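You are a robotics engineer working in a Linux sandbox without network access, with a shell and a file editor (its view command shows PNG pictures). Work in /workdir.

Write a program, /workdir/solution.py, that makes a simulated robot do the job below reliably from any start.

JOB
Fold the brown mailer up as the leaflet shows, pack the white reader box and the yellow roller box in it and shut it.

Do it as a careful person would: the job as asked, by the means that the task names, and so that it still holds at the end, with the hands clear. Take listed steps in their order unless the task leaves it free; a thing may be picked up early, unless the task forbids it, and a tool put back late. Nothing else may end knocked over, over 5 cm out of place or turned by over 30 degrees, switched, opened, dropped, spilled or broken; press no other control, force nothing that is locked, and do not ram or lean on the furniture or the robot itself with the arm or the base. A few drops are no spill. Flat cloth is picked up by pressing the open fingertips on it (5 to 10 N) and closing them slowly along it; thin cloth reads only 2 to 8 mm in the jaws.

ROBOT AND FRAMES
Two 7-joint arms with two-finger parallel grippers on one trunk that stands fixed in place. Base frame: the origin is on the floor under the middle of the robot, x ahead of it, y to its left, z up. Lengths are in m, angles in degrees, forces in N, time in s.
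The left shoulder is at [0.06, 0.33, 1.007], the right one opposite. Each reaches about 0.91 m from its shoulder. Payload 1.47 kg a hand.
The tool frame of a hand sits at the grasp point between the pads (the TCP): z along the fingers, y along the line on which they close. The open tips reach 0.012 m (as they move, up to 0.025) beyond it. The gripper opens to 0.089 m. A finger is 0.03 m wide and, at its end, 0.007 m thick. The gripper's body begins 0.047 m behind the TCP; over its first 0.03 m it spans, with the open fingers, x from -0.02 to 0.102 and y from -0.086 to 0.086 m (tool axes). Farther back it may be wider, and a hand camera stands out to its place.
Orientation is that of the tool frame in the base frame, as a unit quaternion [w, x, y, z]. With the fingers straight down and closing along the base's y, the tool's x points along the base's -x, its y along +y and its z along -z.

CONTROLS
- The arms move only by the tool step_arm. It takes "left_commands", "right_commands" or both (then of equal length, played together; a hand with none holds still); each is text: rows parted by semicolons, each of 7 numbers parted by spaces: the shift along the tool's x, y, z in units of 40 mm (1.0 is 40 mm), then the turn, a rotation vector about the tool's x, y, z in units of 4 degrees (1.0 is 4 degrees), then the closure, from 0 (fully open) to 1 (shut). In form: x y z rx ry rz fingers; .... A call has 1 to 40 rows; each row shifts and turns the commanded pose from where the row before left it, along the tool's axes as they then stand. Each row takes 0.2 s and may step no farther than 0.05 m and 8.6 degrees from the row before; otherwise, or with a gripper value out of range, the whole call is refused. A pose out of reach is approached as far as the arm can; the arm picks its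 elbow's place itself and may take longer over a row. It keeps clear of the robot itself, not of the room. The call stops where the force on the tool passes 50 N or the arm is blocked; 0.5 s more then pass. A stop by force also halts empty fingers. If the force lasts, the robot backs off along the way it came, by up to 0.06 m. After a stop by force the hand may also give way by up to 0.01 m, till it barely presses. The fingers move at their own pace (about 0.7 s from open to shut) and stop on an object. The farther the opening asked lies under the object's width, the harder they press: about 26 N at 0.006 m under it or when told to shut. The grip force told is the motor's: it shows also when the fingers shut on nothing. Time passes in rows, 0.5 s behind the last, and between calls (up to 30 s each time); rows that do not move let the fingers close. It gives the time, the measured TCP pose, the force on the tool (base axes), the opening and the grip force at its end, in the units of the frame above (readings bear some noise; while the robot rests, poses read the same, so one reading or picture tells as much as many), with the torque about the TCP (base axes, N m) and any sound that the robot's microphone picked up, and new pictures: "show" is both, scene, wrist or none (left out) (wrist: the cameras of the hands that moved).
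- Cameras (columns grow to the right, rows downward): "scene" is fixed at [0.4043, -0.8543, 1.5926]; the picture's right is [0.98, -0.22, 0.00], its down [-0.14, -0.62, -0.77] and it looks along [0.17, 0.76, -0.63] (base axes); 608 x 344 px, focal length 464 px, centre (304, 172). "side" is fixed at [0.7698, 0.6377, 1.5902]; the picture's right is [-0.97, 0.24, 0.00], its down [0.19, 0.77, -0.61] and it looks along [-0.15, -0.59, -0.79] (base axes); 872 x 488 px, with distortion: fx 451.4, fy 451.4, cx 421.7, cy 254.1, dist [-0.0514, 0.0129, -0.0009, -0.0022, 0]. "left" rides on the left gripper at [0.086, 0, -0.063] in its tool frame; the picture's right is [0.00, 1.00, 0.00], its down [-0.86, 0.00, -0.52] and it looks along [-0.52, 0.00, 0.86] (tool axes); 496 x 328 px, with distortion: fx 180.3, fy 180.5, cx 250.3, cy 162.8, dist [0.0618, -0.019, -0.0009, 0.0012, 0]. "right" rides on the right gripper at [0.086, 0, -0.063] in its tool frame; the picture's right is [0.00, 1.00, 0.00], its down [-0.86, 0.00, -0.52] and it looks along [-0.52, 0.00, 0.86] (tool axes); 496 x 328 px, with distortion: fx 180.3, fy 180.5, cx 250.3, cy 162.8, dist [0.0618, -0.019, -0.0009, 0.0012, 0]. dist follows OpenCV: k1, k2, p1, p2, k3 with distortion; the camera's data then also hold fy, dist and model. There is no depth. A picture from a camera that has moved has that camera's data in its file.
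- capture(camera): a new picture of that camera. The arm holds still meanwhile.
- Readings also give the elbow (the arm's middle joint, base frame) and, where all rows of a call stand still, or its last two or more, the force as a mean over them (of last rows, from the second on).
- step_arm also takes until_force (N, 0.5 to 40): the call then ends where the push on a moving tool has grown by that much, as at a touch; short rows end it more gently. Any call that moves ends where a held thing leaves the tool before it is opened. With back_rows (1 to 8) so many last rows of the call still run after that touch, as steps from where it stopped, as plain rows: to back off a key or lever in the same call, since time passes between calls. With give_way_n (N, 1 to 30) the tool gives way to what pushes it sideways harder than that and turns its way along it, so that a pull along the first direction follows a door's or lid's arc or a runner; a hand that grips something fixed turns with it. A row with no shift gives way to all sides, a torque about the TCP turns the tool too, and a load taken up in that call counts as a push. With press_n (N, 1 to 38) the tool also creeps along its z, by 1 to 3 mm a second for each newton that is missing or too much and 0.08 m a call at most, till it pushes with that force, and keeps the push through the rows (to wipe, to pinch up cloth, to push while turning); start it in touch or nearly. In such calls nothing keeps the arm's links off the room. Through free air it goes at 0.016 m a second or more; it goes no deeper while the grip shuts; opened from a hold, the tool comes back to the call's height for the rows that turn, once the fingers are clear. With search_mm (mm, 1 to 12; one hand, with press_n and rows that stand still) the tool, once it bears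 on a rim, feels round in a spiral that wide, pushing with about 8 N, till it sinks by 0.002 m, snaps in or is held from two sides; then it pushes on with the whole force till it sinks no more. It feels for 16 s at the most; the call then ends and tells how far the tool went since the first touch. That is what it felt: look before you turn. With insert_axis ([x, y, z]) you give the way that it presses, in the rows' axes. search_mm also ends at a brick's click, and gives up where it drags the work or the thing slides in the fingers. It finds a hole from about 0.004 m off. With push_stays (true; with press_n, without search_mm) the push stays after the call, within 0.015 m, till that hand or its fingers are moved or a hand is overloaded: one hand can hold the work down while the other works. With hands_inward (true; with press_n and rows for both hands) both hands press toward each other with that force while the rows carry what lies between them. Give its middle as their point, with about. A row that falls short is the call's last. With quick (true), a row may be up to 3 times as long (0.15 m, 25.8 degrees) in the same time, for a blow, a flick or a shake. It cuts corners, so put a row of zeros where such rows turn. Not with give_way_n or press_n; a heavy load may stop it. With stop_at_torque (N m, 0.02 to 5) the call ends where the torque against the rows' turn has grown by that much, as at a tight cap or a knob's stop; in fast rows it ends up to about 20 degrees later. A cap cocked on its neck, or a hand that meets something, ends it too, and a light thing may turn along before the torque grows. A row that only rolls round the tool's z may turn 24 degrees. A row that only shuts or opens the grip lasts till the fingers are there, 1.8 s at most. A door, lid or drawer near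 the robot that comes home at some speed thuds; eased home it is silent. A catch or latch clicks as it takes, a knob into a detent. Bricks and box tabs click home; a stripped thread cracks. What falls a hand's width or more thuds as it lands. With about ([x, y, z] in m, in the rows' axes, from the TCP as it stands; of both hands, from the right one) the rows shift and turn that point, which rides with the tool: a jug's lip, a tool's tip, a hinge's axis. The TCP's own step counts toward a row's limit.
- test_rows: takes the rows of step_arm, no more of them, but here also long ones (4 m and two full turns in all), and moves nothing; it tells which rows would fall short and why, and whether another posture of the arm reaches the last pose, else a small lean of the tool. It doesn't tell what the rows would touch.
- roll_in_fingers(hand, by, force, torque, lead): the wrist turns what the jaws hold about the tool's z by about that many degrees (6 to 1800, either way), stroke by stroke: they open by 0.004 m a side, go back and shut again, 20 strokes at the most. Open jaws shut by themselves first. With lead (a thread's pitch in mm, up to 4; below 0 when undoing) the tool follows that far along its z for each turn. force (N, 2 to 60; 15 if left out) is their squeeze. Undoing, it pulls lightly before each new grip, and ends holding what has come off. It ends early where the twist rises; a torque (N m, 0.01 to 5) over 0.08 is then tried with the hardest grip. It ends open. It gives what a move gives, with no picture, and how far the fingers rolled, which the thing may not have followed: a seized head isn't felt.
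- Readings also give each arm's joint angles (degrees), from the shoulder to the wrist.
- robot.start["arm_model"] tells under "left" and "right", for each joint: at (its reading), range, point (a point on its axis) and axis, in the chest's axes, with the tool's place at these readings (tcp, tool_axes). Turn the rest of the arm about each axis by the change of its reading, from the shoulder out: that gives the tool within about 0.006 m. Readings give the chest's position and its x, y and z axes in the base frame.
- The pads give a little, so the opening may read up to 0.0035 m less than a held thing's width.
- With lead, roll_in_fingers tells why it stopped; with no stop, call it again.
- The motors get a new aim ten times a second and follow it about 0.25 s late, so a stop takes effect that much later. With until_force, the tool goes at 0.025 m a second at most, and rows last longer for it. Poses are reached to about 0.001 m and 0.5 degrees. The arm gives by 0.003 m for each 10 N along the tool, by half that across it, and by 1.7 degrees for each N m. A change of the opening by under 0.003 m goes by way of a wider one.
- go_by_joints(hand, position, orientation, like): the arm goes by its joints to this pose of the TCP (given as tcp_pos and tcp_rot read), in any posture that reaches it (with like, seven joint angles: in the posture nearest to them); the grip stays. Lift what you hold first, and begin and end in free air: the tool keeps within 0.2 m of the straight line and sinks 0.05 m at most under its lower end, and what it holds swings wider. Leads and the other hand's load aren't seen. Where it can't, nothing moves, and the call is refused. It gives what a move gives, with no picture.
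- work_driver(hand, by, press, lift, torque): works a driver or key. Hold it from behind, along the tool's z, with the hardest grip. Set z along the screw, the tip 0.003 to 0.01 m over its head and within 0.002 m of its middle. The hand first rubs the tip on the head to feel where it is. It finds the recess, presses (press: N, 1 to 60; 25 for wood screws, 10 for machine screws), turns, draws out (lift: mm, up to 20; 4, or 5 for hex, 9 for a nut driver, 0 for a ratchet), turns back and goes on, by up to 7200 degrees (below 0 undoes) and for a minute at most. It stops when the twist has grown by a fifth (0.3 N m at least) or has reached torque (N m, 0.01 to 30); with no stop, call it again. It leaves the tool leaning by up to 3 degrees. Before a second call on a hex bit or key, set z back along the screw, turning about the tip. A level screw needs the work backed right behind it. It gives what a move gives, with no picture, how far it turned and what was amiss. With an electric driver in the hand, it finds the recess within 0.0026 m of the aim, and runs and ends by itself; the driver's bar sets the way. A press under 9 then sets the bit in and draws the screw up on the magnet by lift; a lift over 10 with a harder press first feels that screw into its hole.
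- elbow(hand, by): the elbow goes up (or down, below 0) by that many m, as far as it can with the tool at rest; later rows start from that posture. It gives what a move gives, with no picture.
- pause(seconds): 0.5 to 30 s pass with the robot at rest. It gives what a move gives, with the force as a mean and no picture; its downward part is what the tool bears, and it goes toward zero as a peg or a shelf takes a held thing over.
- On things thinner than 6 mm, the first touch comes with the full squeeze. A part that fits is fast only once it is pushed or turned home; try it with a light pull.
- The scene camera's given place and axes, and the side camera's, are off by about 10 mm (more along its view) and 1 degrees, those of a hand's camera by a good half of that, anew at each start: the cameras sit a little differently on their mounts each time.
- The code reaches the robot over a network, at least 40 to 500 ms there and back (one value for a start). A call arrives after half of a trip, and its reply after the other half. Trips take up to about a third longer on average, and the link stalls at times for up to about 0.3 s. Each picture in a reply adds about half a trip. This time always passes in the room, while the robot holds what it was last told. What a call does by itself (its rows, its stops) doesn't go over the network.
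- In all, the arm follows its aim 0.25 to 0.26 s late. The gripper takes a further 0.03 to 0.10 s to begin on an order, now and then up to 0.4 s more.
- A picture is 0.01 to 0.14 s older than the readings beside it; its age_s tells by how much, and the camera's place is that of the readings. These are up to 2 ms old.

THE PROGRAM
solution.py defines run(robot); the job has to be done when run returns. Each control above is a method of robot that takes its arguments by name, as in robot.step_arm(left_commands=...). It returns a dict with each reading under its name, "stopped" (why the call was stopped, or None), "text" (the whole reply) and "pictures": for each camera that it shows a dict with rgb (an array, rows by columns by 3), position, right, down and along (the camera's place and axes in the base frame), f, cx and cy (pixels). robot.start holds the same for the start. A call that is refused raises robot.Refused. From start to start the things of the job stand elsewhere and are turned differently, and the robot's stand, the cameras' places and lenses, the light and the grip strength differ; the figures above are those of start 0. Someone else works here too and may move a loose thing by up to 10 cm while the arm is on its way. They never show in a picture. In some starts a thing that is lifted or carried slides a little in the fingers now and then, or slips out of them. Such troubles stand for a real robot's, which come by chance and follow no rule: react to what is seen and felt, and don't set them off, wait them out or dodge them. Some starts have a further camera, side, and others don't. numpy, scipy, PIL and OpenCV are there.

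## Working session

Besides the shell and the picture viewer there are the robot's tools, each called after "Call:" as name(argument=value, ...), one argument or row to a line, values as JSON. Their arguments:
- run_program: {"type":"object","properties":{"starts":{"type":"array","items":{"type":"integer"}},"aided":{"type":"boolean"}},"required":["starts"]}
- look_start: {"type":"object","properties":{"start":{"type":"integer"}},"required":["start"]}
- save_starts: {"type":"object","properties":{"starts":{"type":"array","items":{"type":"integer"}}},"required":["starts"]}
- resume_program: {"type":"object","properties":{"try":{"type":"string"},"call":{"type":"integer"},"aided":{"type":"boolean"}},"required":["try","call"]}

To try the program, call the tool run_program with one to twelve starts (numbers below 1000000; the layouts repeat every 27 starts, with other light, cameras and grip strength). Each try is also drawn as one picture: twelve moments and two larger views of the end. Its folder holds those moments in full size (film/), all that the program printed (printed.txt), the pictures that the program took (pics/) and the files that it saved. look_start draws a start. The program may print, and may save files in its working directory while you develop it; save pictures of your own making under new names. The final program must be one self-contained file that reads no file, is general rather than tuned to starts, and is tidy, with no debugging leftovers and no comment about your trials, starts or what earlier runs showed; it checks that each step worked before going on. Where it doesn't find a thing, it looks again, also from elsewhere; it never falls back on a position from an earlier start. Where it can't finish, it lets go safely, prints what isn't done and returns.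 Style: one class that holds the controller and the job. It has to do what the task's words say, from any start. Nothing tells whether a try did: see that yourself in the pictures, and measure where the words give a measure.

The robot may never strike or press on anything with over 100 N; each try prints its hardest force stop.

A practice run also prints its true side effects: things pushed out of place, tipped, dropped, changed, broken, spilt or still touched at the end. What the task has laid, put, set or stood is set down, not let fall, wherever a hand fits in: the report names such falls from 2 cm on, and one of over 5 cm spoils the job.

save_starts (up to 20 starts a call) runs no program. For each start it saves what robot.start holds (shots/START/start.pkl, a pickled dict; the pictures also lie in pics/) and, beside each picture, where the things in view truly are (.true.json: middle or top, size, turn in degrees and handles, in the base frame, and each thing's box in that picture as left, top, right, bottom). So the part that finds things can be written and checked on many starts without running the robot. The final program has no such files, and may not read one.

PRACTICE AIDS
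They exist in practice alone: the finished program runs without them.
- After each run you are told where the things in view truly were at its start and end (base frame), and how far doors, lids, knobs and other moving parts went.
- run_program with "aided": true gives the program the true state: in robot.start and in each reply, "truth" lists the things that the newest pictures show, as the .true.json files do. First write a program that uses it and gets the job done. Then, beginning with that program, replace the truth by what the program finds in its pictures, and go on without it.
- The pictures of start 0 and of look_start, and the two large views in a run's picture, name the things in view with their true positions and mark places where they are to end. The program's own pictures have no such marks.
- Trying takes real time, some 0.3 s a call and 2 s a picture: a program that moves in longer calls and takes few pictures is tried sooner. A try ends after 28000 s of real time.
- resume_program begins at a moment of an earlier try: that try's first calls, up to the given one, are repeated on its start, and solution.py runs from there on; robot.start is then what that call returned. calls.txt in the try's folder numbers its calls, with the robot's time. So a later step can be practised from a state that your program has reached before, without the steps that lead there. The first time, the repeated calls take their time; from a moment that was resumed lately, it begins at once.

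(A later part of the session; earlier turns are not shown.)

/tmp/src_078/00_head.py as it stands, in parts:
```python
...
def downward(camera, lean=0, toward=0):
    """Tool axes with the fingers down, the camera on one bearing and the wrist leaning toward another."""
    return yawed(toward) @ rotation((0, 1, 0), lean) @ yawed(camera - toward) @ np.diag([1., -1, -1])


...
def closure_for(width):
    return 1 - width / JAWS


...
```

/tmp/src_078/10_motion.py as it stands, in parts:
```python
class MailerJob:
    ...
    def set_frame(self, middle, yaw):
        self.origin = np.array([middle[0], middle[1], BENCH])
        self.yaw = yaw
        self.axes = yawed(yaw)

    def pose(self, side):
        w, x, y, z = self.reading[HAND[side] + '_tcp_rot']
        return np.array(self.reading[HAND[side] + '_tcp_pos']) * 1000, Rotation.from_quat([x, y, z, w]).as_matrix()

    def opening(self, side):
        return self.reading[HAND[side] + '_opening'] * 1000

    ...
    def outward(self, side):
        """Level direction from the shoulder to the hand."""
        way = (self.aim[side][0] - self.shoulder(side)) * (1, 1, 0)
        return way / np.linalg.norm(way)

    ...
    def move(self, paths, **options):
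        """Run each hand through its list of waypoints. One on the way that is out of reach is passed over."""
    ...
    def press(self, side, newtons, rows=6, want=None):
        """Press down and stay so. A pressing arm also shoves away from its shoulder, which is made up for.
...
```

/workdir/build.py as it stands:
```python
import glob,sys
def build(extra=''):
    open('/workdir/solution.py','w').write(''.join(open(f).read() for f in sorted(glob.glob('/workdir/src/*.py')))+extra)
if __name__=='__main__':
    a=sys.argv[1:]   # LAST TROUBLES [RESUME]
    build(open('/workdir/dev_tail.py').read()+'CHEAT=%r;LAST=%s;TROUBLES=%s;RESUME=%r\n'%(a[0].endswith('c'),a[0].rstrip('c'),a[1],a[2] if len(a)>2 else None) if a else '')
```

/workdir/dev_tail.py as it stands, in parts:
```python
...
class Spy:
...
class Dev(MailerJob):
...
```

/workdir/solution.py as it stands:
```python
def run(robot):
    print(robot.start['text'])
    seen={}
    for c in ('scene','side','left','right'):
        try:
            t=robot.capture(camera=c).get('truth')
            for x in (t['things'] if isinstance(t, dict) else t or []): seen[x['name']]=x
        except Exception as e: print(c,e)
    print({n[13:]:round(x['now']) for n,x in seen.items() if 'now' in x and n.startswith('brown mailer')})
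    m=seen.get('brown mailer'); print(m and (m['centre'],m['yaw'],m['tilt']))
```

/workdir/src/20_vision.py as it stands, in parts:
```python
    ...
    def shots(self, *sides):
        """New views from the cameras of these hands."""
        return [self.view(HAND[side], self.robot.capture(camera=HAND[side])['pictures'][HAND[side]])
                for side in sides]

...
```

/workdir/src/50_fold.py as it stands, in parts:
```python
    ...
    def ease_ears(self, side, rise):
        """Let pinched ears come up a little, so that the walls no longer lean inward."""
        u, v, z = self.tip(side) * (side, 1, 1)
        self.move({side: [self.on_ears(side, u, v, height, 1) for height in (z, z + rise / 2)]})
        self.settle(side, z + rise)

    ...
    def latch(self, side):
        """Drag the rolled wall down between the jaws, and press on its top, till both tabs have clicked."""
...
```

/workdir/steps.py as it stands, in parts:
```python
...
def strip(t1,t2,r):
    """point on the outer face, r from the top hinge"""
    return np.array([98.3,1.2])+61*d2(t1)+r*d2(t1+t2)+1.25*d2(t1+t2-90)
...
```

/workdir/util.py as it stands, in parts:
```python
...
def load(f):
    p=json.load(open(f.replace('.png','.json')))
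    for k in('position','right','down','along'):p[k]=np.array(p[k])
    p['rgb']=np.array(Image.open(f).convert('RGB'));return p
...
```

```bash
cd /workdir; ls runs/083_start3005/pics runs/084_start3005/pics; python - <<'E'
from PIL import Image
import glob
ims=[]
for r in ('083','084'):
    for c in ('right','left'):
        f=sorted(glob.glob(f'runs/{r}_start3005/pics/*_{c}.png'))[-1]; ims.append(Image.open(f).resize((744,492)))
o=Image.new('RGB',(744*2,492*2))
for i,m in enumerate(ims): o.paste(m,((i%2)*744,(i//2)*492))
o.save('/tmp/a.png')
E
for f in runs/07[68]_*/log.txt runs/082_*/log.txt; do grep -E "roll_side.* 3[0-9] F" $f | grep -E " 38 F" | awk '{print}' | sed -E 's/.*roll_side:[0-9]+ (.*) G[0-9]+,[0-9]+ (.*)/\1 \2/' | python3 -c "
import sys,re
for l in sys.stdin:
    m=re.findall(r'\[ *([-\d.]+) +([-\d.]+) +([-\d.]+) *\] (\d+) F',l)
    for h,x in zip('rl',m):
        if x[3]=='38':
            a=re.search(h+r'wt(\d+)',l);b=re.search(h+r'iw(\d+)',l)
            print(h,x[2],a and a.group(1),b and b.group(1),end=' | ')
print()
"; done
```

```text
runs/083_start3005/pics:
252_scene.json
252_scene.png
253_side.json
253_side.png
254_left.json
254_left.png
255_right.json
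255_right.png

runs/084_start3005/pics:
254_scene.json
254_scene.png
255_side.json
255_side.png
256_left.json
256_left.png
257_right.json
257_right.png
r 10.8 99 51 | l 12.3 99 50 | 
r 10.8 99 52 | l 10.9 99 51 | 
r 11.3 99 50 | l 10.5 99 52 | 
r 11.2 99 53 | 
r 11.7 99 51 | r 11.7 99 51 | 

r 11. 99 51 | l 11.4 99 51 | 

r 10.8 99 53 | l 12.7 99 52 | 
r 16.6 99 49 | l 12.1 99 54 | 
l 11.3 99 52 | 
r 10.5 99 52 | l 10.9 99 53 | 

r 11.1 98 52 | 
r 12.8 99 51 | l 11.7 99 50 | 
l 13.6 99 50 | l 12.6 99 50 | 
r 10.9 99 51 | l 14.8 99 50 | l 13.8 99 50 | 
r 11.7 99 51 | l 10.6 99 51 | 
r 11.5 99 52 | 
r 10.9 99 51 | 
r 11.1 99 51 | 
l 11.2 99 50 | 
r 11.7 99 51 | l 10.5 99 53 | 
r 13.7 99 50 | r 11.4 99 51 | l 11.7 99 50 | 

r 11. 99 51 | l 11.2 99 52 | 
r 10.9 99 51 | l 12.3 99 50 | 
r 11.8 99 50 | l 11.2 99 51 | 
r 10.9 99 51 | l 12.3 97 53 | 
r 11. 99 52 | l 11.1 99 52 | 
```

View /tmp/a.png

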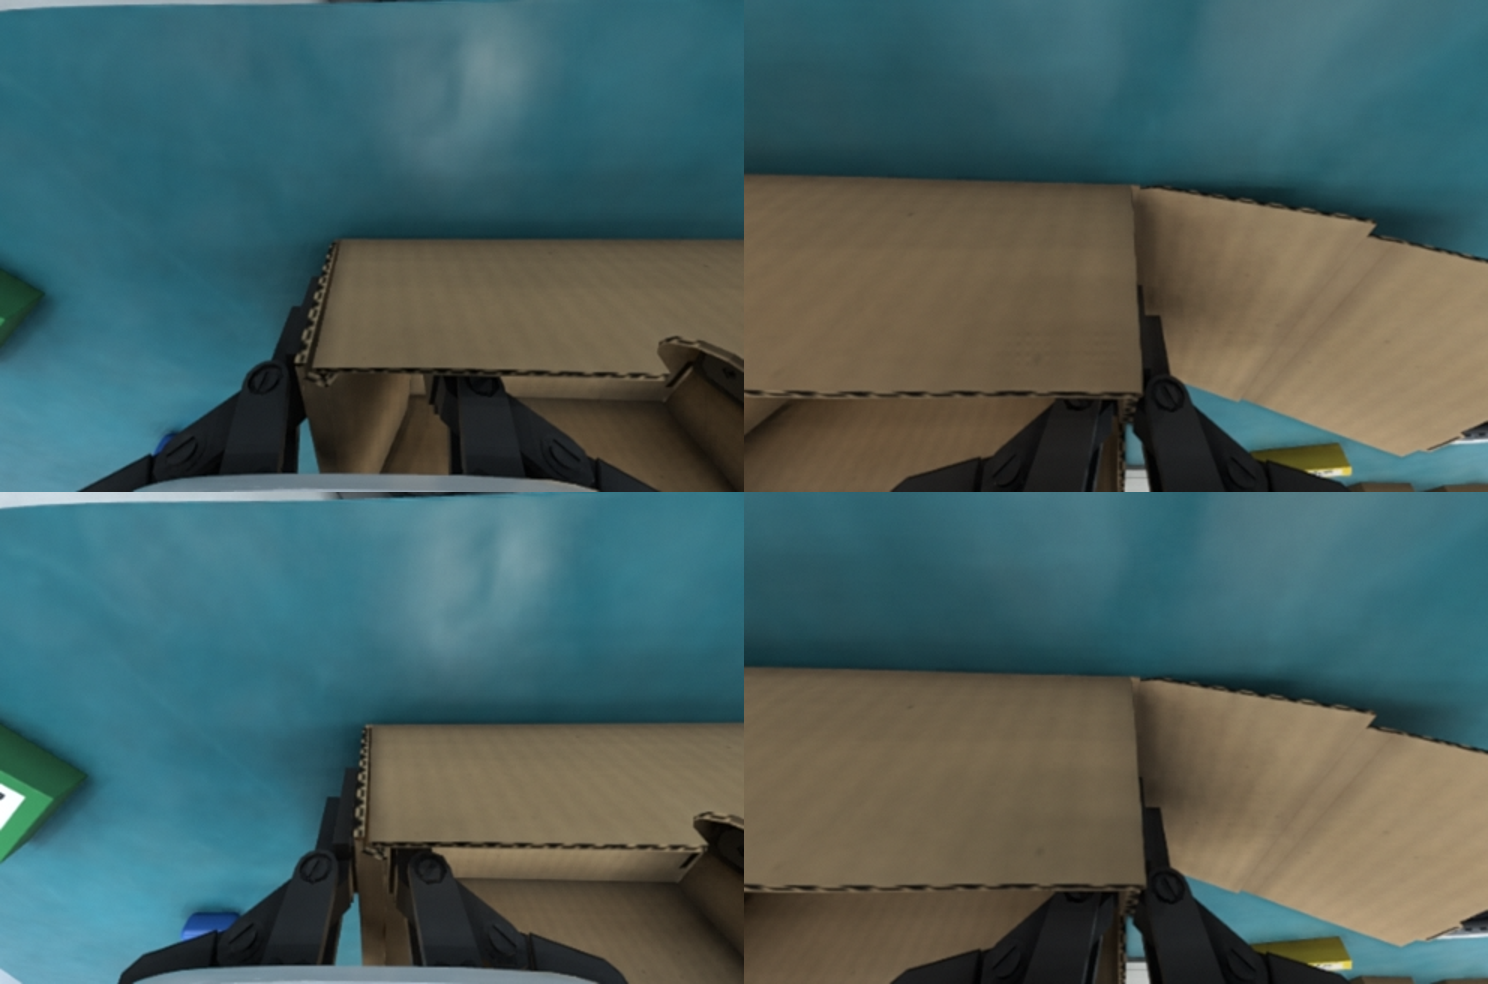

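```bash
cd /workdir && cat > /tmp/exp.py <<'E'
import sys; sys.path.insert(0,'/workdir')
import build
tail=open('/workdir/dev_tail.py').read()+"CHEAT=False;LAST=99;TROUBLES=3;RESUME=None\n"+'''
def make(robot, pkl, xy, yaw, closure):
    spy = Spy(robot)
    j = Dev.__new__(Dev); j.__dict__.update(pickle.load(open(pkl, 'rb'))); j.robot = spy; j.reading = robot.start
    j.set_frame(xy, yaw); j.aim = {h: j.pose(h) for h in HAND}; j.unsure = {h: True for h in HAND}; j.closure = closure; j.troubles = 0
    return j
'''+open(sys.argv[1]).read()
build.build(tail)
E
cat > /tmp/e1.py <<'E'
def run(robot):
    j = make(robot, '/workdir/runs/082_start3005/stage9.pkl', (381.5, -14.5), -90.6, {RIGHT: closure_for(10), LEFT: 1})
    j.clicks = 0
    try: j.latch(RIGHT)
    except RuntimeError as e: print(e)
    j.shots(RIGHT, LEFT)
E
python /tmp/exp.py /tmp/e1.py
```

```text
(no output)
```

Call:
resume_program(
  try="079_start3005",
  call=217,
  aided=true,
)

```text
start 3005: the program ran to its end; ended at 390 s after 9 calls; force stops 1, the hardest at 50 N; side effects: spares is still touched; spares left front ear is still touched; spares left back ear is still touched; spares right inner is still touched; spares left side is still touched; picture: runs/085_start3005/film.png
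truly, at the start (base frame, m): brown mailer middle [0.346, -0.018, 0.741], turned -106.0 degrees; white reader box middle [0.62, -0.309, 0.749], turned -151.0 degrees; brown mailer inside top [0.349, -0.019, 0.743], turned -106.0 degrees; yellow roller box middle [0.616, 0.249, 0.749], turned 117.0 degrees; brown mailer left inner wall middle [0.4, 0.171, 0.741], turned to 0.0 degrees (shut 90.0, open 0.0); spare printer module middle [0.439, 0.268, 0.756], turned -81.0 degrees; brown mailer left wall top middle [0.39, 0.139, 0.741], turned to 0.0 degrees (shut 90.0, open 0.0); brown mailer left outer wall middle [0.381, 0.106, 0.741], turned to -0.0 degrees (shut 90.0, open 0.0); brown mailer left back ear middle [0.461, 0.074, 0.741], turned to 0.0 degrees (shut 90.0, open 0.0); brown mailer left front ear middle [0.296, 0.121, 0.741], turned to -0.0 degrees (shut 90.0, open 0.0); brown mailer left lid wing middle [0.542, 0.04, 0.741], turned to 0.0 degrees (shut 90.0, open 0.0); red keypad box middle [0.305, 0.319, 0.749], turned -91.0 degrees; green display box middle [0.356, -0.305, 0.749], turned -52.0 degrees; brown mailer right back ear middle [0.395, -0.157, 0.741], turned to 0.0 degrees (shut 90.0, open 0.0); blue battery middle [0.515, -0.232, 0.749], turned -92.0 degrees; brown mailer back wall middle [0.429, -0.042, 0.741], turned to -0.0 degrees (shut 90.0, open 0.0)
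truly, at the end (base frame, m): brown mailer middle [0.382, -0.014, 0.741], turned -90.0 degrees; white reader box middle [0.62, -0.309, 0.749], turned -151.0 degrees; brown mailer inside top [0.386, -0.014, 0.743], turned -90.0 degrees; yellow roller box middle [0.616, 0.249, 0.749], turned 117.0 degrees; brown mailer left front ear middle [0.352, 0.081, 0.77], turned to 91.1 degrees (shut 90.0, open 0.0); brown mailer left back ear middle [0.414, 0.08, 0.77], turned to 91.1 degrees (shut 90.0, open 0.0); brown mailer left outer wall middle [0.383, 0.113, 0.751], turned to 17.9 degrees (shut 90.0, open 0.0); brown mailer right inner wall middle [0.381, -0.118, 0.801], turned to 81.0 degrees (shut 90.0, open 0.0); brown mailer right wall top middle [0.381, -0.148, 0.794], turned to 38.9 degrees (shut 90.0, open 0.0); brown mailer left wall top middle [0.383, 0.146, 0.761], turned to 1.0 degrees (shut 90.0, open 0.0); brown mailer right outer wall middle [0.381, -0.13, 0.766], turned to 53.8 degrees (shut 90.0, open 0.0); brown mailer right back ear middle [0.413, -0.11, 0.77], turned to 87.4 degrees (shut 90.0, open 0.0); brown mailer right lid wing middle [0.438, -0.124, 0.858], turned to 0.2 degrees (shut 90.0, open 0.0); brown mailer left inner wall middle [0.383, 0.177, 0.773], turned to 1.1 degrees (shut 90.0, open 0.0); brown mailer left lid wing middle [0.439, 0.095, 0.858], turned to -1.0 degrees (shut 90.0, open 0.0); brown mailer front wall middle [0.326, -0.014, 0.772], turned to 91.4 degrees (shut 90.0, open 0.0)
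truly, parts that move: brown mailer left inner wall turns from 90 (shut) to 0 (open) degrees: 0 at the start, 0 to 1.1 on the way, 1.1 at the end; brown mailer left wall top turns from 90 (shut) to 0 (open) degrees: 0 at the start, 0 to 1 on the way, 1 at the end; brown mailer left outer wall turns from 90 (shut) to 0 (open) degrees: -0 at the start, -0 to 18 on the way, 17.9 at the end; brown mailer left back ear turns from 90 (shut) to 0 (open) degrees: 0 at the start, 0 to 91.1 on the way, 91.1 at the end; brown mailer left front ear turns from 90 (shut) to 0 (open) degrees: -0 at the start, -0 to 91.2 on the way, 91.1 at the end; brown mailer left lid wing turns from 90 (shut) to 0 (open) degrees: 0 at the start, -1 to 0 on the way, -1 at the end; brown mailer right back ear turns from 90 (shut) to 0 (open) degrees: 0 at the start, 0 to 89.7 on the way, 87.4 at the end; brown mailer back wall turns from 90 (shut) to 0 (open) degrees: -0 at the start, -0 to 90.8 on the way, 90.6 at the end
the arm was stopped: stopped in row 4 (right hand): the force on the tool passed its limit at 50 N (the readings are from after the stop); the commanded pose is now the measured one
```

```bash
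cd /workdir; cut -c1-215 runs/085_start3005/log.txt; for f in runs/07[68]_*/log.txt runs/082_*/log.txt; do grep -c "latch" $f; done | tr '\n' ' '
```

```text
 379.5 latch:1319 R [ 95.2 -30.1  18.1] 10 F[-0.6 -1.5 -0.2] L [-93.7   2.1   5.5] 3 F[-1.1 -1.5 20.9] G28,25 lfe91 riw114 row90 lbe91 rwt66 low18 rbe90 lwt1 liw1 fw91 llw-1 bw90
 382.1 latch:1322 R [ 95.4 -29.8  16. ] 10 F[ 3.6 -7.1 36.6] L [-93.7   2.2   5.5] 3 F[-0.1 -2.  22.3] G28,25 lfe91 riw112 row90 lbe91 low18 rwt68 rbe90 lwt1 liw1 fw91 llw-1 bw90
 383.9 latch:1323 R [ 96.6 -31.8  73.1] 22 F[0.5 0.3 0.1] L [-93.6   2.2   5.3] 3 F[-1.2 -1.4 21.5] G0,25 lfe91 lbe91 low18 riw69 rwt38 lwt1 row62 rbe88 liw1 llw-1 fw92 bw91
 385.2 latch:1325 R [ 93.9 -29.3  66.9] 0 F[-0.3 -0.   0. ] L [-93.6   2.3   5.2] 3 F[-0.8 -0.4 21.5] G21,25 lfe91 lbe91 low18 riw76 rwt42 lwt1 row52 rbe87 liw1 llw-1 fw92 bw91
 387.0 latch:1326 R [ 93.8 -29.4  63.3] 0 F[ 1.1 -0.6 23.1] L [-93.6   2.3   5.2] 3 F[-3.5 -0.9 24.7] G22,25 lfe91 lbe91 low18 riw78 rwt42 lwt1 row51 rbe88 liw1 llw-1 fw92 bw91
 387.9 latch:1327 R [ 95.8 -30.8  70.8] 0 F[-0.3 -0.9  0.3] L [-93.5   2.3   5.2] 3 F[ 1.2  0.  19.8] G21,25 lfe91 lbe91 low18 riw72 lwt1 rwt41 row51 rbe87 liw1 llw-1 fw92 bw91
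 389.2 latch:1331 R [ 93.  -29.   65.6] 27 F[ 0.5 -1.4  3.1] L [-94.4   1.8   5.4] 3 F[-1.9 -0.   1.3] G0,25 lfe91 lbe91 low18 riw81 rwt39 lwt1 row54 rbe87 liw1 llw-1 fw92 bw91 
   !! stopped in row 4 (right hand): the force on the tool passed its limit at 50 N (the readings are from after the stop); the commanded pose is now the measured one
10 10 10 10 10 10 10 13 10 10 10 10 10 10 10 10 16 10 10 10 13 10 10 10 10 10 10 10 10 10 
```

```bash
cd /workdir && for f in runs/07[68]_*/log.txt runs/082_*/log.txt; do n=$(grep -c "latch" $f); if [ $n -gt 10 -o $f = runs/082_start3005/log.txt ]; then echo $f; grep -A1 -E "latch" $f | grep -E "latch|heard" | python3 -c "
import sys,re
for l in sys.stdin:
    if 'heard' in l: print('      ',l.strip()); continue
    print(re.sub(r' [lr][fb]e\d+| [lr]lw-?\d+| [fb]w\d+| lid-?\d+| tf-?\d+','',l.rstrip())[:150])
" | head -22; fi; done | cut -c1-160 | head -70
cat > /tmp/e1.py <<'E'
def run(robot):
    j = make(robot, '/workdir/runs/082_start3005/stage9.pkl', (381.5, -14.5), -90.6, {RIGHT: closure_for(10), LEFT: 1})
    j.clicks = 0; side = RIGHT
    def above(z, closure):
        return j.at((RIM_U, -30, z), downward(-90), closure, side=side)
    j.move({side: [above(20, 1)] * 2})
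    j.press(side, 34, 10)
    w = j.opening(side)
    for under in (3, 2):
        j.move({side: [above(20, closure_for(w - under))] * 3})
        j.press(side, 34, 8)
        if j.clicks >= 2: break
    j.move({side: [above(20, j.closure[side]), above(20, 0.75), above(20, 0.75), above(75, 0.75)]})
E
python /tmp/exp.py /tmp/e1.py
```

```text
runs/076_start2038/log.txt
 349.5 latch:1302 R [ 96.3 -29.6  18.1] 10 F[ 2.3  0.6 -2.4] L [-92.    2.1   5.3] 3 F[-2.9 -1.3 22.9] G18,25 riw109 row90 rwt71 low19 lwt1 liw1
 352.2 latch:1305 R [ 96.5 -28.9   6.5] 10 F[ 4.5  0.7 27.1] L [-92.    2.1   5.3] 3 F[-1.9 -0.1 20.8] G19,25 row90 riw98 low19 rwt82 lwt1 liw1
       !! heard: click, click
 354.0 latch:1306 R [ 95.4 -29.1  71.9] 21 F[-0.4  0.7 -0.7] L [-92.    2.1   5.3] 3 F[-1.6 -1.3 20.7] G0,25 low19 rwt82 lwt1 riw97 row90 liw1
 355.0 latch:1312 R [ 97.5 -39.1 120.6] 21 F[-0.5  0.2 -0.8] L [-92.    2.1   5.3] 3 F[-3.  -1.1 21.6] G0,25 low19 lwt1 rwt82 liw1 riw97
 356.4 latch:1313 R [201.3 -18.1 208.7] 21 F[ 0.1  0.4 -0.3] L [-92.    2.1   5.3] 3 F[-2.6 -0.9 22. ] G0,25 low19 lwt1 liw1 riw97
 391.2 latch:1302 R [ 95.1 -21.8  38.8] 10 F[ 4.9  0.  17.7] L [-95.1 -31.6  17.6] 9 F[-2.4 -1.  -3.6] G28,28 rwt84 liw109 low90 lwt71 riw97 row90
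 393.8 latch:1305 R [ 94.5 -21.8  38.7] 10 F[ 1.8  1.  16.5] L [-95.4 -31.4  13.2] 9 F[-8.2 -4.4 33.8] G28,28 rwt84 liw102 low90 lwt78 riw97 row90
 395.8 latch:1306 R [ 94.4 -21.8  38.7] 10 F[ 2.3 -2.4 19.7] L [-96.9 -30.7  69.8] 22 F[ 0.  -0.2  0.1] G28,0 rwt84 riw97 row90 lwt79 liw100 low90
 397.0 latch:1308 R [ 94.4 -21.9  38.6] 10 F[ 2.6 -1.7 19.4] L [-95.7 -30.4  66.6] 0 F[-1.  -0.7 -0.3] G28,21 rwt84 lwt79 riw97 row90 liw100 low90
 398.9 latch:1309 R [ 94.4 -21.7  38.5] 10 F[ 1.9  0.1 15.8] L [-94.1 -29.9  63.6] 0 F[-0.2 -0.7 23. ] G28,22 rwt84 lwt90 riw97 row90 liw90 low90
       !! heard: click, click
 399.9 latch:1310 R [ 94.3 -21.7  38.4] 10 F[ 3.3 -1.  19.6] L [-96.6 -31.   69. ] 0 F[0.2 0.2 0.1] G28,21 rwt84 riw97 row90 lwt90 liw89 low90
 401.6 latch:1312 R [ 94.3 -21.7  38.4] 10 F[ 3.3 -1.2 18.6] L [-97.  -42.4 116.8] 0 F[-0.2 -0.3  0.3] G28,21 rwt84 riw97 row90 lwt90 liw89 low90
 403.4 latch:1313 R [ 94.1 -21.7  38.4] 10 F[ 2.5 -2.3 18.3] L [-197.9  -43.5  209. ] 0 F[ 0.2  0.7 -0.4] G28,20 rwt84 riw97 row90 liw89
runs/078_start2049/log.txt
 392.3 latch:1304 R [ 96.2 -29.8  17.1] 9 F[-1.1 -0.1 -6. ] L [-92.    1.    5.6] 3 F[-2.  -1.2 21.2] G28,24 riw110 row90 low26 rwt70 lwt1 liw1
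 395.0 latch:1307 R [ 96.5 -29.2  11.4] 9 F[ 4.7 -5.7 33.9] L [-92.1   1.    5.6] 4 F[ 0.   1.9 21.5] G28,23 riw105 row90 low26 rwt75 lwt1 liw1
 397.1 latch:1308 R [ 95.5 -33.   73.1] 22 F[-0.1  0.1  0.7] L [-92.    1.    5.6] 4 F[-0.3  0.2 22.8] G0,23 low26 rwt76 lwt1 riw103 row90 liw1
 398.5 latch:1310 R [ 95.3 -29.4  66.1] 0 F[0.5 0.1 0.1] L [-92.    1.    5.6] 4 F[-0.8  0.1 21.8] G21,23 low26 rwt76 lwt1 riw103 row90 liw1
 400.5 latch:1311 R [ 94.3 -29.1  63.5] 0 F[-0.9 -2.  24.6] L [-92.1   1.    5.6] 4 F[-0.2  1.1 23.1] G22,24 low26 rwt94 riw87 row90 lwt1 liw1
       !! heard: click, click
 401.4 latch:1312 R [ 95.7 -30.6  70.6] 0 F[-0.  -0.5 -0.9] L [-92.    1.    5.6] 4 F[-0.9 -0.3 22.5] G21,23 low26 rwt93 lwt1 riw86 row90 liw1
 402.6 latch:1314 R [ 95.5 -40.7 121.7] 0 F[0.2 0.3 0.4] L [-92.    1.    5.6] 4 F[-1.7  0.1 21.1] G21,23 low26 lwt1 rwt93 liw1 riw86
 404.3 latch:1315 R [197.2 -40.8 212. ] 0 F[-0.  -0.4  0.9] L [-92.    1.    5.6] 4 F[-1.7 -0.7 22.7] G21,24 low26 lwt1 liw1 riw86
 443.9 latch:1304 R [ 94.5 -20.1  39.7] 10 F[ 1.7 -1.1 18. ] L [-96.  -29.3  19.1] 9 F[ 1.3  0.3 -3. ] G28,28 rwt94 liw109 low90 lwt71 row90 riw86
 446.8 latch:1307 R [ 93.8 -20.1  39.7] 10 F[ 2.  -2.5 22.3] L [-96.4 -28.9  14.1] 9 F[-5.7 -5.5 34. ] G28,28 rwt94 liw104 low90 lwt76 row90 riw86
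 448.8 latch:1308 R [ 93.7 -20.1  39.6] 10 F[-0.6 -0.7 18.7] L [-96.2 -31.5  68.4] 22 F[-0.1 -0.9  0.6] G28,0 rwt94 row90 riw86 lwt78 liw102 low90
 450.1 latch:1310 R [ 93.8 -20.   39.6] 10 F[-1.1 -2.9 19.9] L [-95.  -30.4  67.1] 0 F[-0.2  0.2 -0.2] G28,20 rwt94 lwt78 row90 riw86 liw101 low90
 452.1 latch:1311 R [ 93.8 -19.9  39.6] 10 F[ 0.  -1.4 15.2] L [-93.1 -29.3  63.2] 0 F[-0.2 -0.5 23. ] G28,22 rwt94 lwt93 row90 riw86 liw87 low90
       !! heard: click, click
 453.0 latch:1312 R [ 93.8 -19.9  39.6] 10 F[-0.4 -1.  16.6] L [-96.7 -31.   68.2] 0 F[ 0.1 -0.7 -0.3] G28,21 rwt94 row90 riw86 lwt93 low90 liw86
 454.1 latch:1314 R [ 93.8 -19.8  39.6] 10 F[-0.8 -0.4 15.5] L [-97.2 -40.6 118.3] 0 F[-1.1 -0.7  0.1] G28,20 rwt94 row90 riw86 lwt93 low90 liw86
 455.8 latch:1315 R [ 93.8 -19.8  39.5] 10 F[-0.9 -0.3 17.2] L [-200.6  -18.7  210.1] 0 F[ 0.3 -0.4  0. ] G28,20 rwt94 row90 riw86
runs/082_start2997/log.txt
 398.2 latch:1319 R [ 95.7 -29.8  17.7] 9 F[-1.  -0.5 -4.4] L [-91.8   1.1   5.2] 4 F[-2.6 -1.5 21.7] G28,22 riw110 row90 low25 rwt71 lwt1 liw1
 401.0 latch:1322 R [ 96.1 -29.5  12.7] 9 F[ 5.8 -4.6 32.4] L [-91.8   1.2   5.2] 4 F[-2.5 -1.1 23.7] G28,22 riw105 row90 low25 rwt76 lwt1 liw1
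 402.9 latch:1323 R [ 96.3 -30.8  65.4] 22 F[ 0.2  0.6 -0.8] L [-91.8   1.2   5.2] 4 F[-0.6  1.3 20.3] G0,22 low25 rwt77 lwt1 riw102 row90 liw1
 404.3 latch:1325 R [ 95.  -31.2  68.7] 0 F[-0.2  0.1  0.1] L [-91.8   1.2   5.2] 4 F[ 0.1  1.  21.4] G21,21 low25 rwt77 lwt1 riw102 row90 liw1
 406.2 latch:1326 R [ 93.6 -30.5  63.6] 0 F[-0.3 -0.3 23.2] L [-91.8   1.2   5.2] 4 F[-0.4  0.7 20.5] G22,22 low25 rwt91 riw90 row90 lwt1 liw1
       !! heard: click, click
 407.1 latch:1327 R [ 96.6 -31.6  67.8] 0 F[-0.2  0.3  0.3] L [-91.8   1.2   5.2] 4 F[-0.4  0.6 21.6] G21,22 low25 rwt92 lwt1 riw88 row90 liw1
 408.3 latch:1329 R [ 96.2 -41.5 117.1] 0 F[-0.5 -0.1  0. ] L [-91.8   1.2   5.2] 4 F[-0.5  0.1 21.3] G22,22 low25 lwt1 rwt92 liw1 riw88
 409.8 latch:1330 R [201.2 -22.1 211.5] 0 F[ 0.4 -0.1  0. ] L [-91.8   1.2   5.2] 4 F[-1.6  1.  20.4] G21,22 low25 lwt1 liw1 riw88
 447.0 latch:1319 R [ 94.1 -19.1  42.9] 9 F[ 1.9 -0.6 16.8] L [-96.5 -30.5  17.1] 9 F[ 3.   1.  -2.1] G28,28 rwt93 liw109 low90 lwt71 row90 riw88
 449.7 latch:1322 R [ 93.5 -18.7  42.9] 9 F[ 1.3 -1.5 18.7] L [-96.9 -30.2  11.6] 9 F[-1.2 -4.3 33.8] G28,28 rwt93 liw101 low90 lwt79 row90 riw88
 451.7 latch:1323 R [ 93.4 -18.7  42.9] 9 F[ 1.  -1.2 17.5] L [-94.2 -30.6  71.6] 22 F[0.2 0.1 0.3] G28,0 rwt93 row90 riw88 lwt80 liw99 low90
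       !! heard: click, click
 452.8 latch:1329 R [ 93.4 -18.7  42.9] 9 F[ 2.  -0.6 18. ] L [-95.2 -42.1 123.1] 22 F[-0.3 -0.7 -1. ] G28,0 rwt93 row90 riw88 lwt80 liw99 low90
 454.6 latch:1330 R [ 93.4 -18.7  42.9] 9 F[ 0.9 -0.3 19.1] L [-201.1  -39.2  210.6] 22 F[ 0.9 -0.1  0.5] G28,0 rwt93 row90 riw88 liw99
runs/082_start3005/log.txt
 340.2 latch:1319 R [ 95.6 -30.   17.9] 10 F[ 0.5 -1.6 -3.6] L [-92.4   0.    5. ] 4 F[-3.9 -1.5 23.5] G28,25 riw110 row90 low25 rwt70 lwt1 liw1
 342.9 latch:1322 R [ 96.1 -29.7  11.9] 10 F[ 5.9 -5.9 34.5] L [-92.5   0.1   5. ] 4 F[-1.9  1.8 21.8] G28,26 riw100 row90 low25 rwt80 lwt1 liw1
       !! heard: click, click
 344.7 latch:1323 R [ 97.  -30.8  73. ] 23 F[-0.3 -0.8  0.4] L [-92.4   0.1   5. ] 4 F[-1.7  0.4 21.7] G0,25 low25 rwt80 lwt1 riw99 row90 liw1
 345.9 latch:1329 R [ 96.2 -40.5 123. ] 23 F[ 0.6 -0.4 -0.2] L [-92.4   0.1   5. ] 4 F[-1.7  0.2 21.5] G0,25 low25 lwt1 rwt80 liw1 riw99
 348.3 latch:1330 R [198.2 -30.  209.8] 23 F[-0.2  0.6  0.2] L [-92.4   0.1   5. ] 4 F[-0.6 -1.9 23.9] G0,25 low25 lwt1 liw1 riw99
 384.0 latch:1319 R [ 95.3 -22.2  38.9] 10 F[ 1.4 -1.3 14.8] L [-95.4 -29.4  17.8] 10 F[ 2.2 -0.7 -3.3] G28,28 rwt82 liw107 low90 lwt73 riw99 row90
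 386.6 latch:1322 R [ 94.7 -22.   38.6] 10 F[-0.2 -0.5 18.9] L [-95.7 -28.7  11.7] 10 F[-4.6 -5.4 32.8] G28,28 rwt82 liw100 low90 lwt80 riw99 row90
 388.4 latch:1323 R [ 94.9 -22.   38.5] 10 F[ 0.1 -0.5 21.8] L [-96.7 -33.5  71. ] 22 F[ 0.8 -0.1 -0.2] G27,0 rwt82 riw99 row90 lwt80 liw99 low90
       !! heard: click, click
 389.6 latch:1329 R [ 95.  -21.9  38.5] 10 F[ 0.5  0.5 16.4] L [-96.3 -42.1 122.7] 22 F[0.8 0.6 0. ] G28,0 rwt82 riw99 row90 lwt80 liw99 low90
 391.3 latch:1330 R [ 95.  -21.9  38.5] 10 F[-0.2 -1.  17.6] L [-199.6  -27.8  210.4] 22 F[ 0.9 -0.4 -0.6] G28,0 rwt82 riw99 row90 liw99 lwt80
```

Call:
resume_program(
  try="079_start3005",
  call=217,
  aided=true,
)

```text
start 3005: the program ran to its end; ended at 392 s after 7 calls; force stops 0; side effects: spares is still touched; spares left front ear is still touched; spares left back ear is still touched; spares right inner is still touched; spares left side is still touched; picture: runs/086_start3005/film.png
truly, at the start (base frame, m): brown mailer middle [0.346, -0.018, 0.741], turned -106.0 degrees; white reader box middle [0.62, -0.309, 0.749], turned -151.0 degrees; brown mailer inside top [0.349, -0.019, 0.743], turned -106.0 degrees; yellow roller box middle [0.616, 0.249, 0.749], turned 117.0 degrees; brown mailer left inner wall middle [0.4, 0.171, 0.741], turned to 0.0 degrees (shut 90.0, open 0.0); spare printer module middle [0.439, 0.268, 0.756], turned -81.0 degrees; brown mailer left wall top middle [0.39, 0.139, 0.741], turned to 0.0 degrees (shut 90.0, open 0.0); brown mailer left outer wall middle [0.381, 0.106, 0.741], turned to -0.0 degrees (shut 90.0, open 0.0); brown mailer left back ear middle [0.461, 0.074, 0.741], turned to 0.0 degrees (shut 90.0, open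 0.0); brown mailer left front ear middle [0.296, 0.121, 0.741], turned to -0.0 degrees (shut 90.0, open 0.0); brown mailer left lid wing middle [0.542, 0.04, 0.741], turned to 0.0 degrees (shut 90.0, open 0.0); red keypad box middle [0.305, 0.319, 0.749], turned -91.0 degrees; green display box middle [0.356, -0.305, 0.749], turned -52.0 degrees; brown mailer right back ear middle [0.395, -0.157, 0.741], turned to 0.0 degrees (shut 90.0, open 0.0); blue battery middle [0.515, -0.232, 0.749], turned -92.0 degrees; brown mailer back wall middle [0.429, -0.042, 0.741], turned to -0.0 degrees (shut 90.0, open 0.0)
truly, at the end (base frame, m): brown mailer middle [0.381, -0.016, 0.742], turned -91.0 degrees; white reader box middle [0.62, -0.309, 0.749], turned -151.0 degrees; brown mailer inside top [0.385, -0.016, 0.743], turned -91.0 degrees; yellow roller box middle [0.616, 0.249, 0.749], turned 117.0 degrees; brown mailer left front ear middle [0.352, 0.079, 0.77], turned to 90.9 degrees (shut 90.0, open 0.0); brown mailer left back ear middle [0.414, 0.078, 0.77], turned to 90.8 degrees (shut 90.0, open 0.0); brown mailer left outer wall middle [0.383, 0.111, 0.751], turned to 18.0 degrees (shut 90.0, open 0.0); brown mailer right inner wall middle [0.38, -0.111, 0.808], turned to 69.3 degrees (shut 90.0, open 0.0); brown mailer right wall top middle [0.38, -0.141, 0.8], turned to 38.5 degrees (shut 90.0, open 0.0); brown mailer left wall top middle [0.384, 0.144, 0.761], turned to 1.0 degrees (shut 90.0, open 0.0); brown mailer right front ear middle [0.349, -0.111, 0.771], turned to 88.4 degrees (shut 90.0, open 0.0); brown mailer right outer wall middle [0.38, -0.128, 0.77], turned to 63.2 degrees (shut 90.0, open 0.0); brown mailer right lid wing middle [0.436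, -0.126, 0.859], turned to 0.2 degrees (shut 90.0, open 0.0); brown mailer right back ear middle [0.411, -0.112, 0.771], turned to 88.0 degrees (shut 90.0, open 0.0); brown mailer left inner wall middle [0.384, 0.175, 0.772], turned to 1.1 degrees (shut 90.0, open 0.0); brown mailer left lid wing middle [0.44, 0.093, 0.858], turned to -1.0 degrees (shut 90.0, open 0.0)
truly, parts that move: brown mailer left inner wall turns from 90 (shut) to 0 (open) degrees: 0 at the start, 0 to 1.1 on the way, 1.1 at the end; brown mailer left wall top turns from 90 (shut) to 0 (open) degrees: 0 at the start, 0 to 1 on the way, 1 at the end; brown mailer left outer wall turns from 90 (shut) to 0 (open) degrees: -0 at the start, -0 to 18 on the way, 18 at the end; brown mailer left back ear turns from 90 (shut) to 0 (open) degrees: 0 at the start, 0 to 91.2 on the way, 90.8 at the end; brown mailer left front ear turns from 90 (shut) to 0 (open) degrees: -0 at the start, -0 to 91.3 on the way, 90.9 at the end; brown mailer left lid wing turns from 90 (shut) to 0 (open) degrees: 0 at the start, -1 to 0 on the way, -1 at the end; brown mailer right back ear turns from 90 (shut) to 0 (open) degrees: 0 at the start, 0 to 89.7 on the way, 88 at the end; brown mailer back wall turns from 90 (shut) to 0 (open) degrees: -0 at the start, -0 to 90.7 on the way, 90.7 at the end
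```

```bash
cd /workdir; cut -c1-165 runs/086_start3005/log.txt
```

```text
 379.5 run:1799 R [ 95.2 -30.1  18.1] 10 F[-0.6 -1.5 -0.2] L [-93.7   2.1   5.5] 3 F[-1.1 -1.5 20.9] G28,25 lfe91 riw114 row90 lbe91 rwt66 low18 rbe90 lwt1 liw1 fw91
 382.1 run:1800 R [ 95.4 -29.8  16. ] 10 F[ 3.6 -7.1 36.6] L [-93.7   2.2   5.5] 3 F[-0.1 -2.  22.3] G28,25 lfe91 riw112 row90 lbe91 low18 rwt68 rbe90 lwt1 liw1 fw91
 383.4 run:1803 R [ 95.2 -30.7  18.6] 10 F[-2.4  2.9 -0.7] L [-93.6   2.2   5.5] 3 F[-2.2 -1.7 21.3] G8,25 lfe91 riw112 row90 lbe91 rwt68 low18 rbe90 lwt1 liw1 fw91 
 385.6 run:1804 R [ 95.3 -30.9   2.5] 10 F[ 3.6 -1.5 33.2] L [-93.6   2.2   5.4] 3 F[-0.4  0.4 20.8] G8,25 lfe91 row90 riw111 lbe91 low18 rwt69 rbe90 lwt1 liw1 fw91 
 386.8 run:1803 R [ 95.6 -31.7  13.5] 10 F[-6.   2.8 -8.3] L [-93.1   2.2   5.4] 4 F[-2.7 -2.  21.7] G8,26 lfe91 row90 riw112 lbe91 low18 rwt68 rbe90 lwt1 liw1 fw91 
 389.0 run:1804 R [ 96.2 -31.5   2.5] 10 F[ 1.3 -2.7 34.1] L [-92.5   2.4   5.5] 3 F[ 0.1 -0.9 22. ] G6,25 lfe91 row90 riw112 lbe91 low18 rwt68 rbe90 lwt1 liw1 fw91 
 391.6 run:1806 R [ 95.  -30.3  73.2] 22 F[ 1.1 -0.5  0.8] L [-92.4   2.5   5.4] 3 F[ 0.9 -1.5 23.1] G0,25 lfe91 lbe91 low18 riw69 rwt38 lwt1 row63 rbe88 liw1 llw-1 
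```

```bash
cd /workdir && python - <<'E'
import glob,pickle,re
out=[]
for d in sorted(glob.glob('runs/07[68]_*')+glob.glob('runs/082_*')):
    for f in sorted(glob.glob(d+'/look_*.pkl')):
        b,a,T,m,fo,mount,clock=pickle.load(open(f,'rb'))
        if fo==('right outer wall',) and b['left front ear']>85:
            out.append('%s/%s'%(T.get('front wall'),T.get('back wall')))
print(' '.join(out))
E
cat > /tmp/e1.py <<'E'
def run(robot):
    j = make(robot, '/workdir/runs/082_start3005/stage9.pkl', (381.5, -14.5), -90.6, {RIGHT: closure_for(10), LEFT: 1})
    j.aim[LEFT] = (j.aim[LEFT][0] - (0, 0, 20.5 / ARM_STIFFNESS) - ARM_SHOVE * 20.5 * j.outward(LEFT), j.aim[LEFT][1])
    j.clicks = 0; side = RIGHT
    def above(z, closure):
        return j.at((RIM_U, -30, z), downward(-90), closure, side=side)
    j.move({side: [above(20, 1)] * 2})
    j.press(side, 34, 10)
    j.ease_ears(LEFT, 3)
    w = j.opening(side)
    for under in (10, 4):
        j.move({side: [above(20, closure_for(w - under))] * 3})
        j.press(side, 34, 8)
        if j.clicks >= 2: break
    j.move({side: [above(20, j.closure[side]), above(20, 0.75), above(20, 0.75), above(75, 0.75)]})
E
python /tmp/exp.py /tmp/e1.py
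```

```text
90.9/89.0 90.6/89.2 90.9/89.9 91.0/88.1 91.1/87.3 90.8/88.5 90.7/89.3 91.0/89.5 90.9/89.2 90.4/87.3 91.1/89.0 91.1/88.6 91.3/89.9 90.6/87.8 90.9/87.9 90.6/89.0 91.2/90.3 90.1/88.5 90.9/89.3 91.3/89.8 90.9/89.2 91.0/90.1 90.9/87.5 90.6/88.6 91.2/88.7 90.1/88.6 90.5/90.3 91.2/87.8 90.8/86.1 90.8/87.1
```

Call:
resume_program(
  try="079_start3005",
  call=217,
  aided=true,
)

```text
start 3005: the program crashed; ended at 385 s after 6 calls; force stops 0; side effects: spares left front ear is still touched; spares left back ear is still touched; spares right side is still touched; spares right inner is still touched; spares left side is still touched; picture: runs/087_start3005/film.png
truly, at the start (base frame, m): brown mailer middle [0.346, -0.018, 0.741], turned -106.0 degrees; white reader box middle [0.62, -0.309, 0.749], turned -151.0 degrees; brown mailer inside top [0.349, -0.019, 0.743], turned -106.0 degrees; yellow roller box middle [0.616, 0.249, 0.749], turned 117.0 degrees; brown mailer left inner wall middle [0.4, 0.171, 0.741], turned to 0.0 degrees (shut 90.0, open 0.0); spare printer module middle [0.439, 0.268, 0.756], turned -81.0 degrees; brown mailer left wall top middle [0.39, 0.139, 0.741], turned to 0.0 degrees (shut 90.0, open 0.0); brown mailer left outer wall middle [0.381, 0.106, 0.741], turned to -0.0 degrees (shut 90.0, open 0.0); brown mailer left back ear middle [0.461, 0.074, 0.741], turned to 0.0 degrees (shut 90.0, open 0.0); brown mailer left front ear middle [0.296, 0.121, 0.741], turned to -0.0 degrees (shut 90.0, open 0.0); brown mailer left lid wing middle [0.542, 0.04, 0.741], turned to 0.0 degrees (shut 90.0, open 0.0); red keypad box middle [0.305, 0.319, 0.749], turned -91.0 degrees; green display box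 middle [0.356, -0.305, 0.749], turned -52.0 degrees; brown mailer right back ear middle [0.395, -0.157, 0.741], turned to 0.0 degrees (shut 90.0, open 0.0); blue battery middle [0.515, -0.232, 0.749], turned -92.0 degrees; brown mailer back wall middle [0.429, -0.042, 0.741], turned to -0.0 degrees (shut 90.0, open 0.0)
truly, at the end (base frame, m): brown mailer middle [0.382, -0.015, 0.743], turned -90.0 degrees; white reader box middle [0.62, -0.309, 0.749], turned -151.0 degrees; yellow roller box middle [0.616, 0.249, 0.749], turned 117.0 degrees; brown mailer right front ear middle [0.35, -0.11, 0.77], turned to 89.6 degrees (shut 90.0, open 0.0); brown mailer left front ear middle [0.352, 0.08, 0.773], turned to 90.8 degrees (shut 90.0, open 0.0); brown mailer right inner wall middle [0.381, -0.107, 0.775], turned to 109.4 degrees (shut 90.0, open 0.0); brown mailer right outer wall middle [0.381, -0.113, 0.772], turned to 90.0 degrees (shut 90.0, open 0.0); brown mailer left back ear middle [0.414, 0.079, 0.773], turned to 90.7 degrees (shut 90.0, open 0.0); brown mailer left outer wall middle [0.383, 0.113, 0.754], turned to 18.0 degrees (shut 90.0, open 0.0); brown mailer right wall top middle [0.381, -0.111, 0.804], turned to 70.8 degrees (shut 90.0, open 0.0); brown mailer right back ear middle [0.412, -0.11, 0.77], turned to 89.6 degrees (shut 90.0, open 0.0); brown mailer left wall top middle [0.383, 0.145, 0.765], turned to 1.0 degrees (shut 90.0, open 0.0); brown mailer left inner wall middle [0.383, 0.176, 0.777], turned to 1.1 degrees (shut 90.0, open 0.0); brown mailer front wall middle [0.326, -0.015, 0.773], turned to 91.2 degrees (shut 90.0, open 0.0); brown mailer left lid wing middle [0.44, 0.093, 0.861], turned to -1.0 degrees (shut 90.0, open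 0.0); brown mailer back wall middle [0.438, -0.016, 0.774], turned to 90.4 degrees (shut 90.0, open 0.0)
truly, parts that move: brown mailer left inner wall turns from 90 (shut) to 0 (open) degrees: 0 at the start, 0 to 1.1 on the way, 1.1 at the end; brown mailer left wall top turns from 90 (shut) to 0 (open) degrees: 0 at the start, 0 to 1 on the way, 1 at the end; brown mailer left outer wall turns from 90 (shut) to 0 (open) degrees: -0 at the start, -0 to 18 on the way, 18 at the end; brown mailer left back ear turns from 90 (shut) to 0 (open) degrees: 0 at the start, 0 to 91.1 on the way, 90.7 at the end; brown mailer left front ear turns from 90 (shut) to 0 (open) degrees: -0 at the start, -0 to 91.2 on the way, 90.8 at the end; brown mailer left lid wing turns from 90 (shut) to 0 (open) degrees: 0 at the start, -1 to 0 on the way, -1 at the end; brown mailer right back ear turns from 90 (shut) to 0 (open) degrees: 0 at the start, 0 to 89.7 on the way, 89.6 at the end; brown mailer back wall turns from 90 (shut) to 0 (open) degrees: -0 at the start, -0 to 90.5 on the way, 90.4 at the end
Traceback (most recent call last):
  File "solution.py", line 1805, in run
    j.move({side: [above(20, closure_for(w - under))] * 3})
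    ~~~~~~^^^^^^^^^^^^^^^^^^^^^^^^^^^^^^^^^^^^^^^^^^^^^^^^^
  File "solution.py", line 334, in move
    self.note(self.robot.step_arm(**commands, **options))
              ~~~~~~~~~~~~~~~~~~~^^^^^^^^^^^^^^^^^^^^^^^
  File "solution.py", line 1719, in f
    rep = getattr(s.r, n)(**k); t = rep.get('truth')
Refused: 1.00562 is not a number from 0 to 1
```

```bash
cd /workdir; cut -c1-190 runs/087_start3005/log.txt
```

```text
 379.5 run:1800 R [ 95.2 -30.1  18.1] 10 F[-0.6 -1.5 -0.2] L [-93.7   2.1   5.5] 3 F[-1.1 -1.5 20.9] G28,25 lfe91 riw114 row90 lbe91 rwt66 low18 rbe90 lwt1 liw1 fw91 llw-1 bw90
 382.1 run:1801 R [ 95.4 -29.8  16. ] 10 F[ 3.6 -7.1 36.6] L [-93.7   2.2   5.5] 3 F[-0.1 -2.  22.3] G28,25 lfe91 riw112 row90 lbe91 low18 rwt68 rbe90 lwt1 liw1 fw91 llw-1 bw90
 383.1 ease_ears:1208 R [ 95.4 -29.6  15.8] 10 F[ 2.8 -6.5 34.3] L [-93.7   2.1   5.4] 3 F[-1.3 -1.6  5.8] G28,25 lfe91 riw111 row90 lbe91 rwt69 low18 rbe90 lwt1 liw1 fw91 llw-1 bw90
 384.0 ease_ears:1209 R [ 95.5 -29.6  15.7] 10 F[ 3.  -5.3 34.9] L [-93.8   2.4   6.3] 3 F[-0.5 -0.2  1.3] G28,25 lfe91 riw111 row90 lbe91 low18 rwt69 rbe90 lwt1 liw1 fw91 llw-1 bw90
 384.8 ease_ears:1209 R [ 95.5 -29.6  15.6] 10 F[ 4.5 -6.2 34.3] L [-94.    2.3   8.2] 3 F[ 0.1  2.5 -0.6] G28,26 lfe91 riw110 row90 lbe91 low18 rwt70 rbe90 lwt1 liw1 fw91 llw-1 bw90
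```

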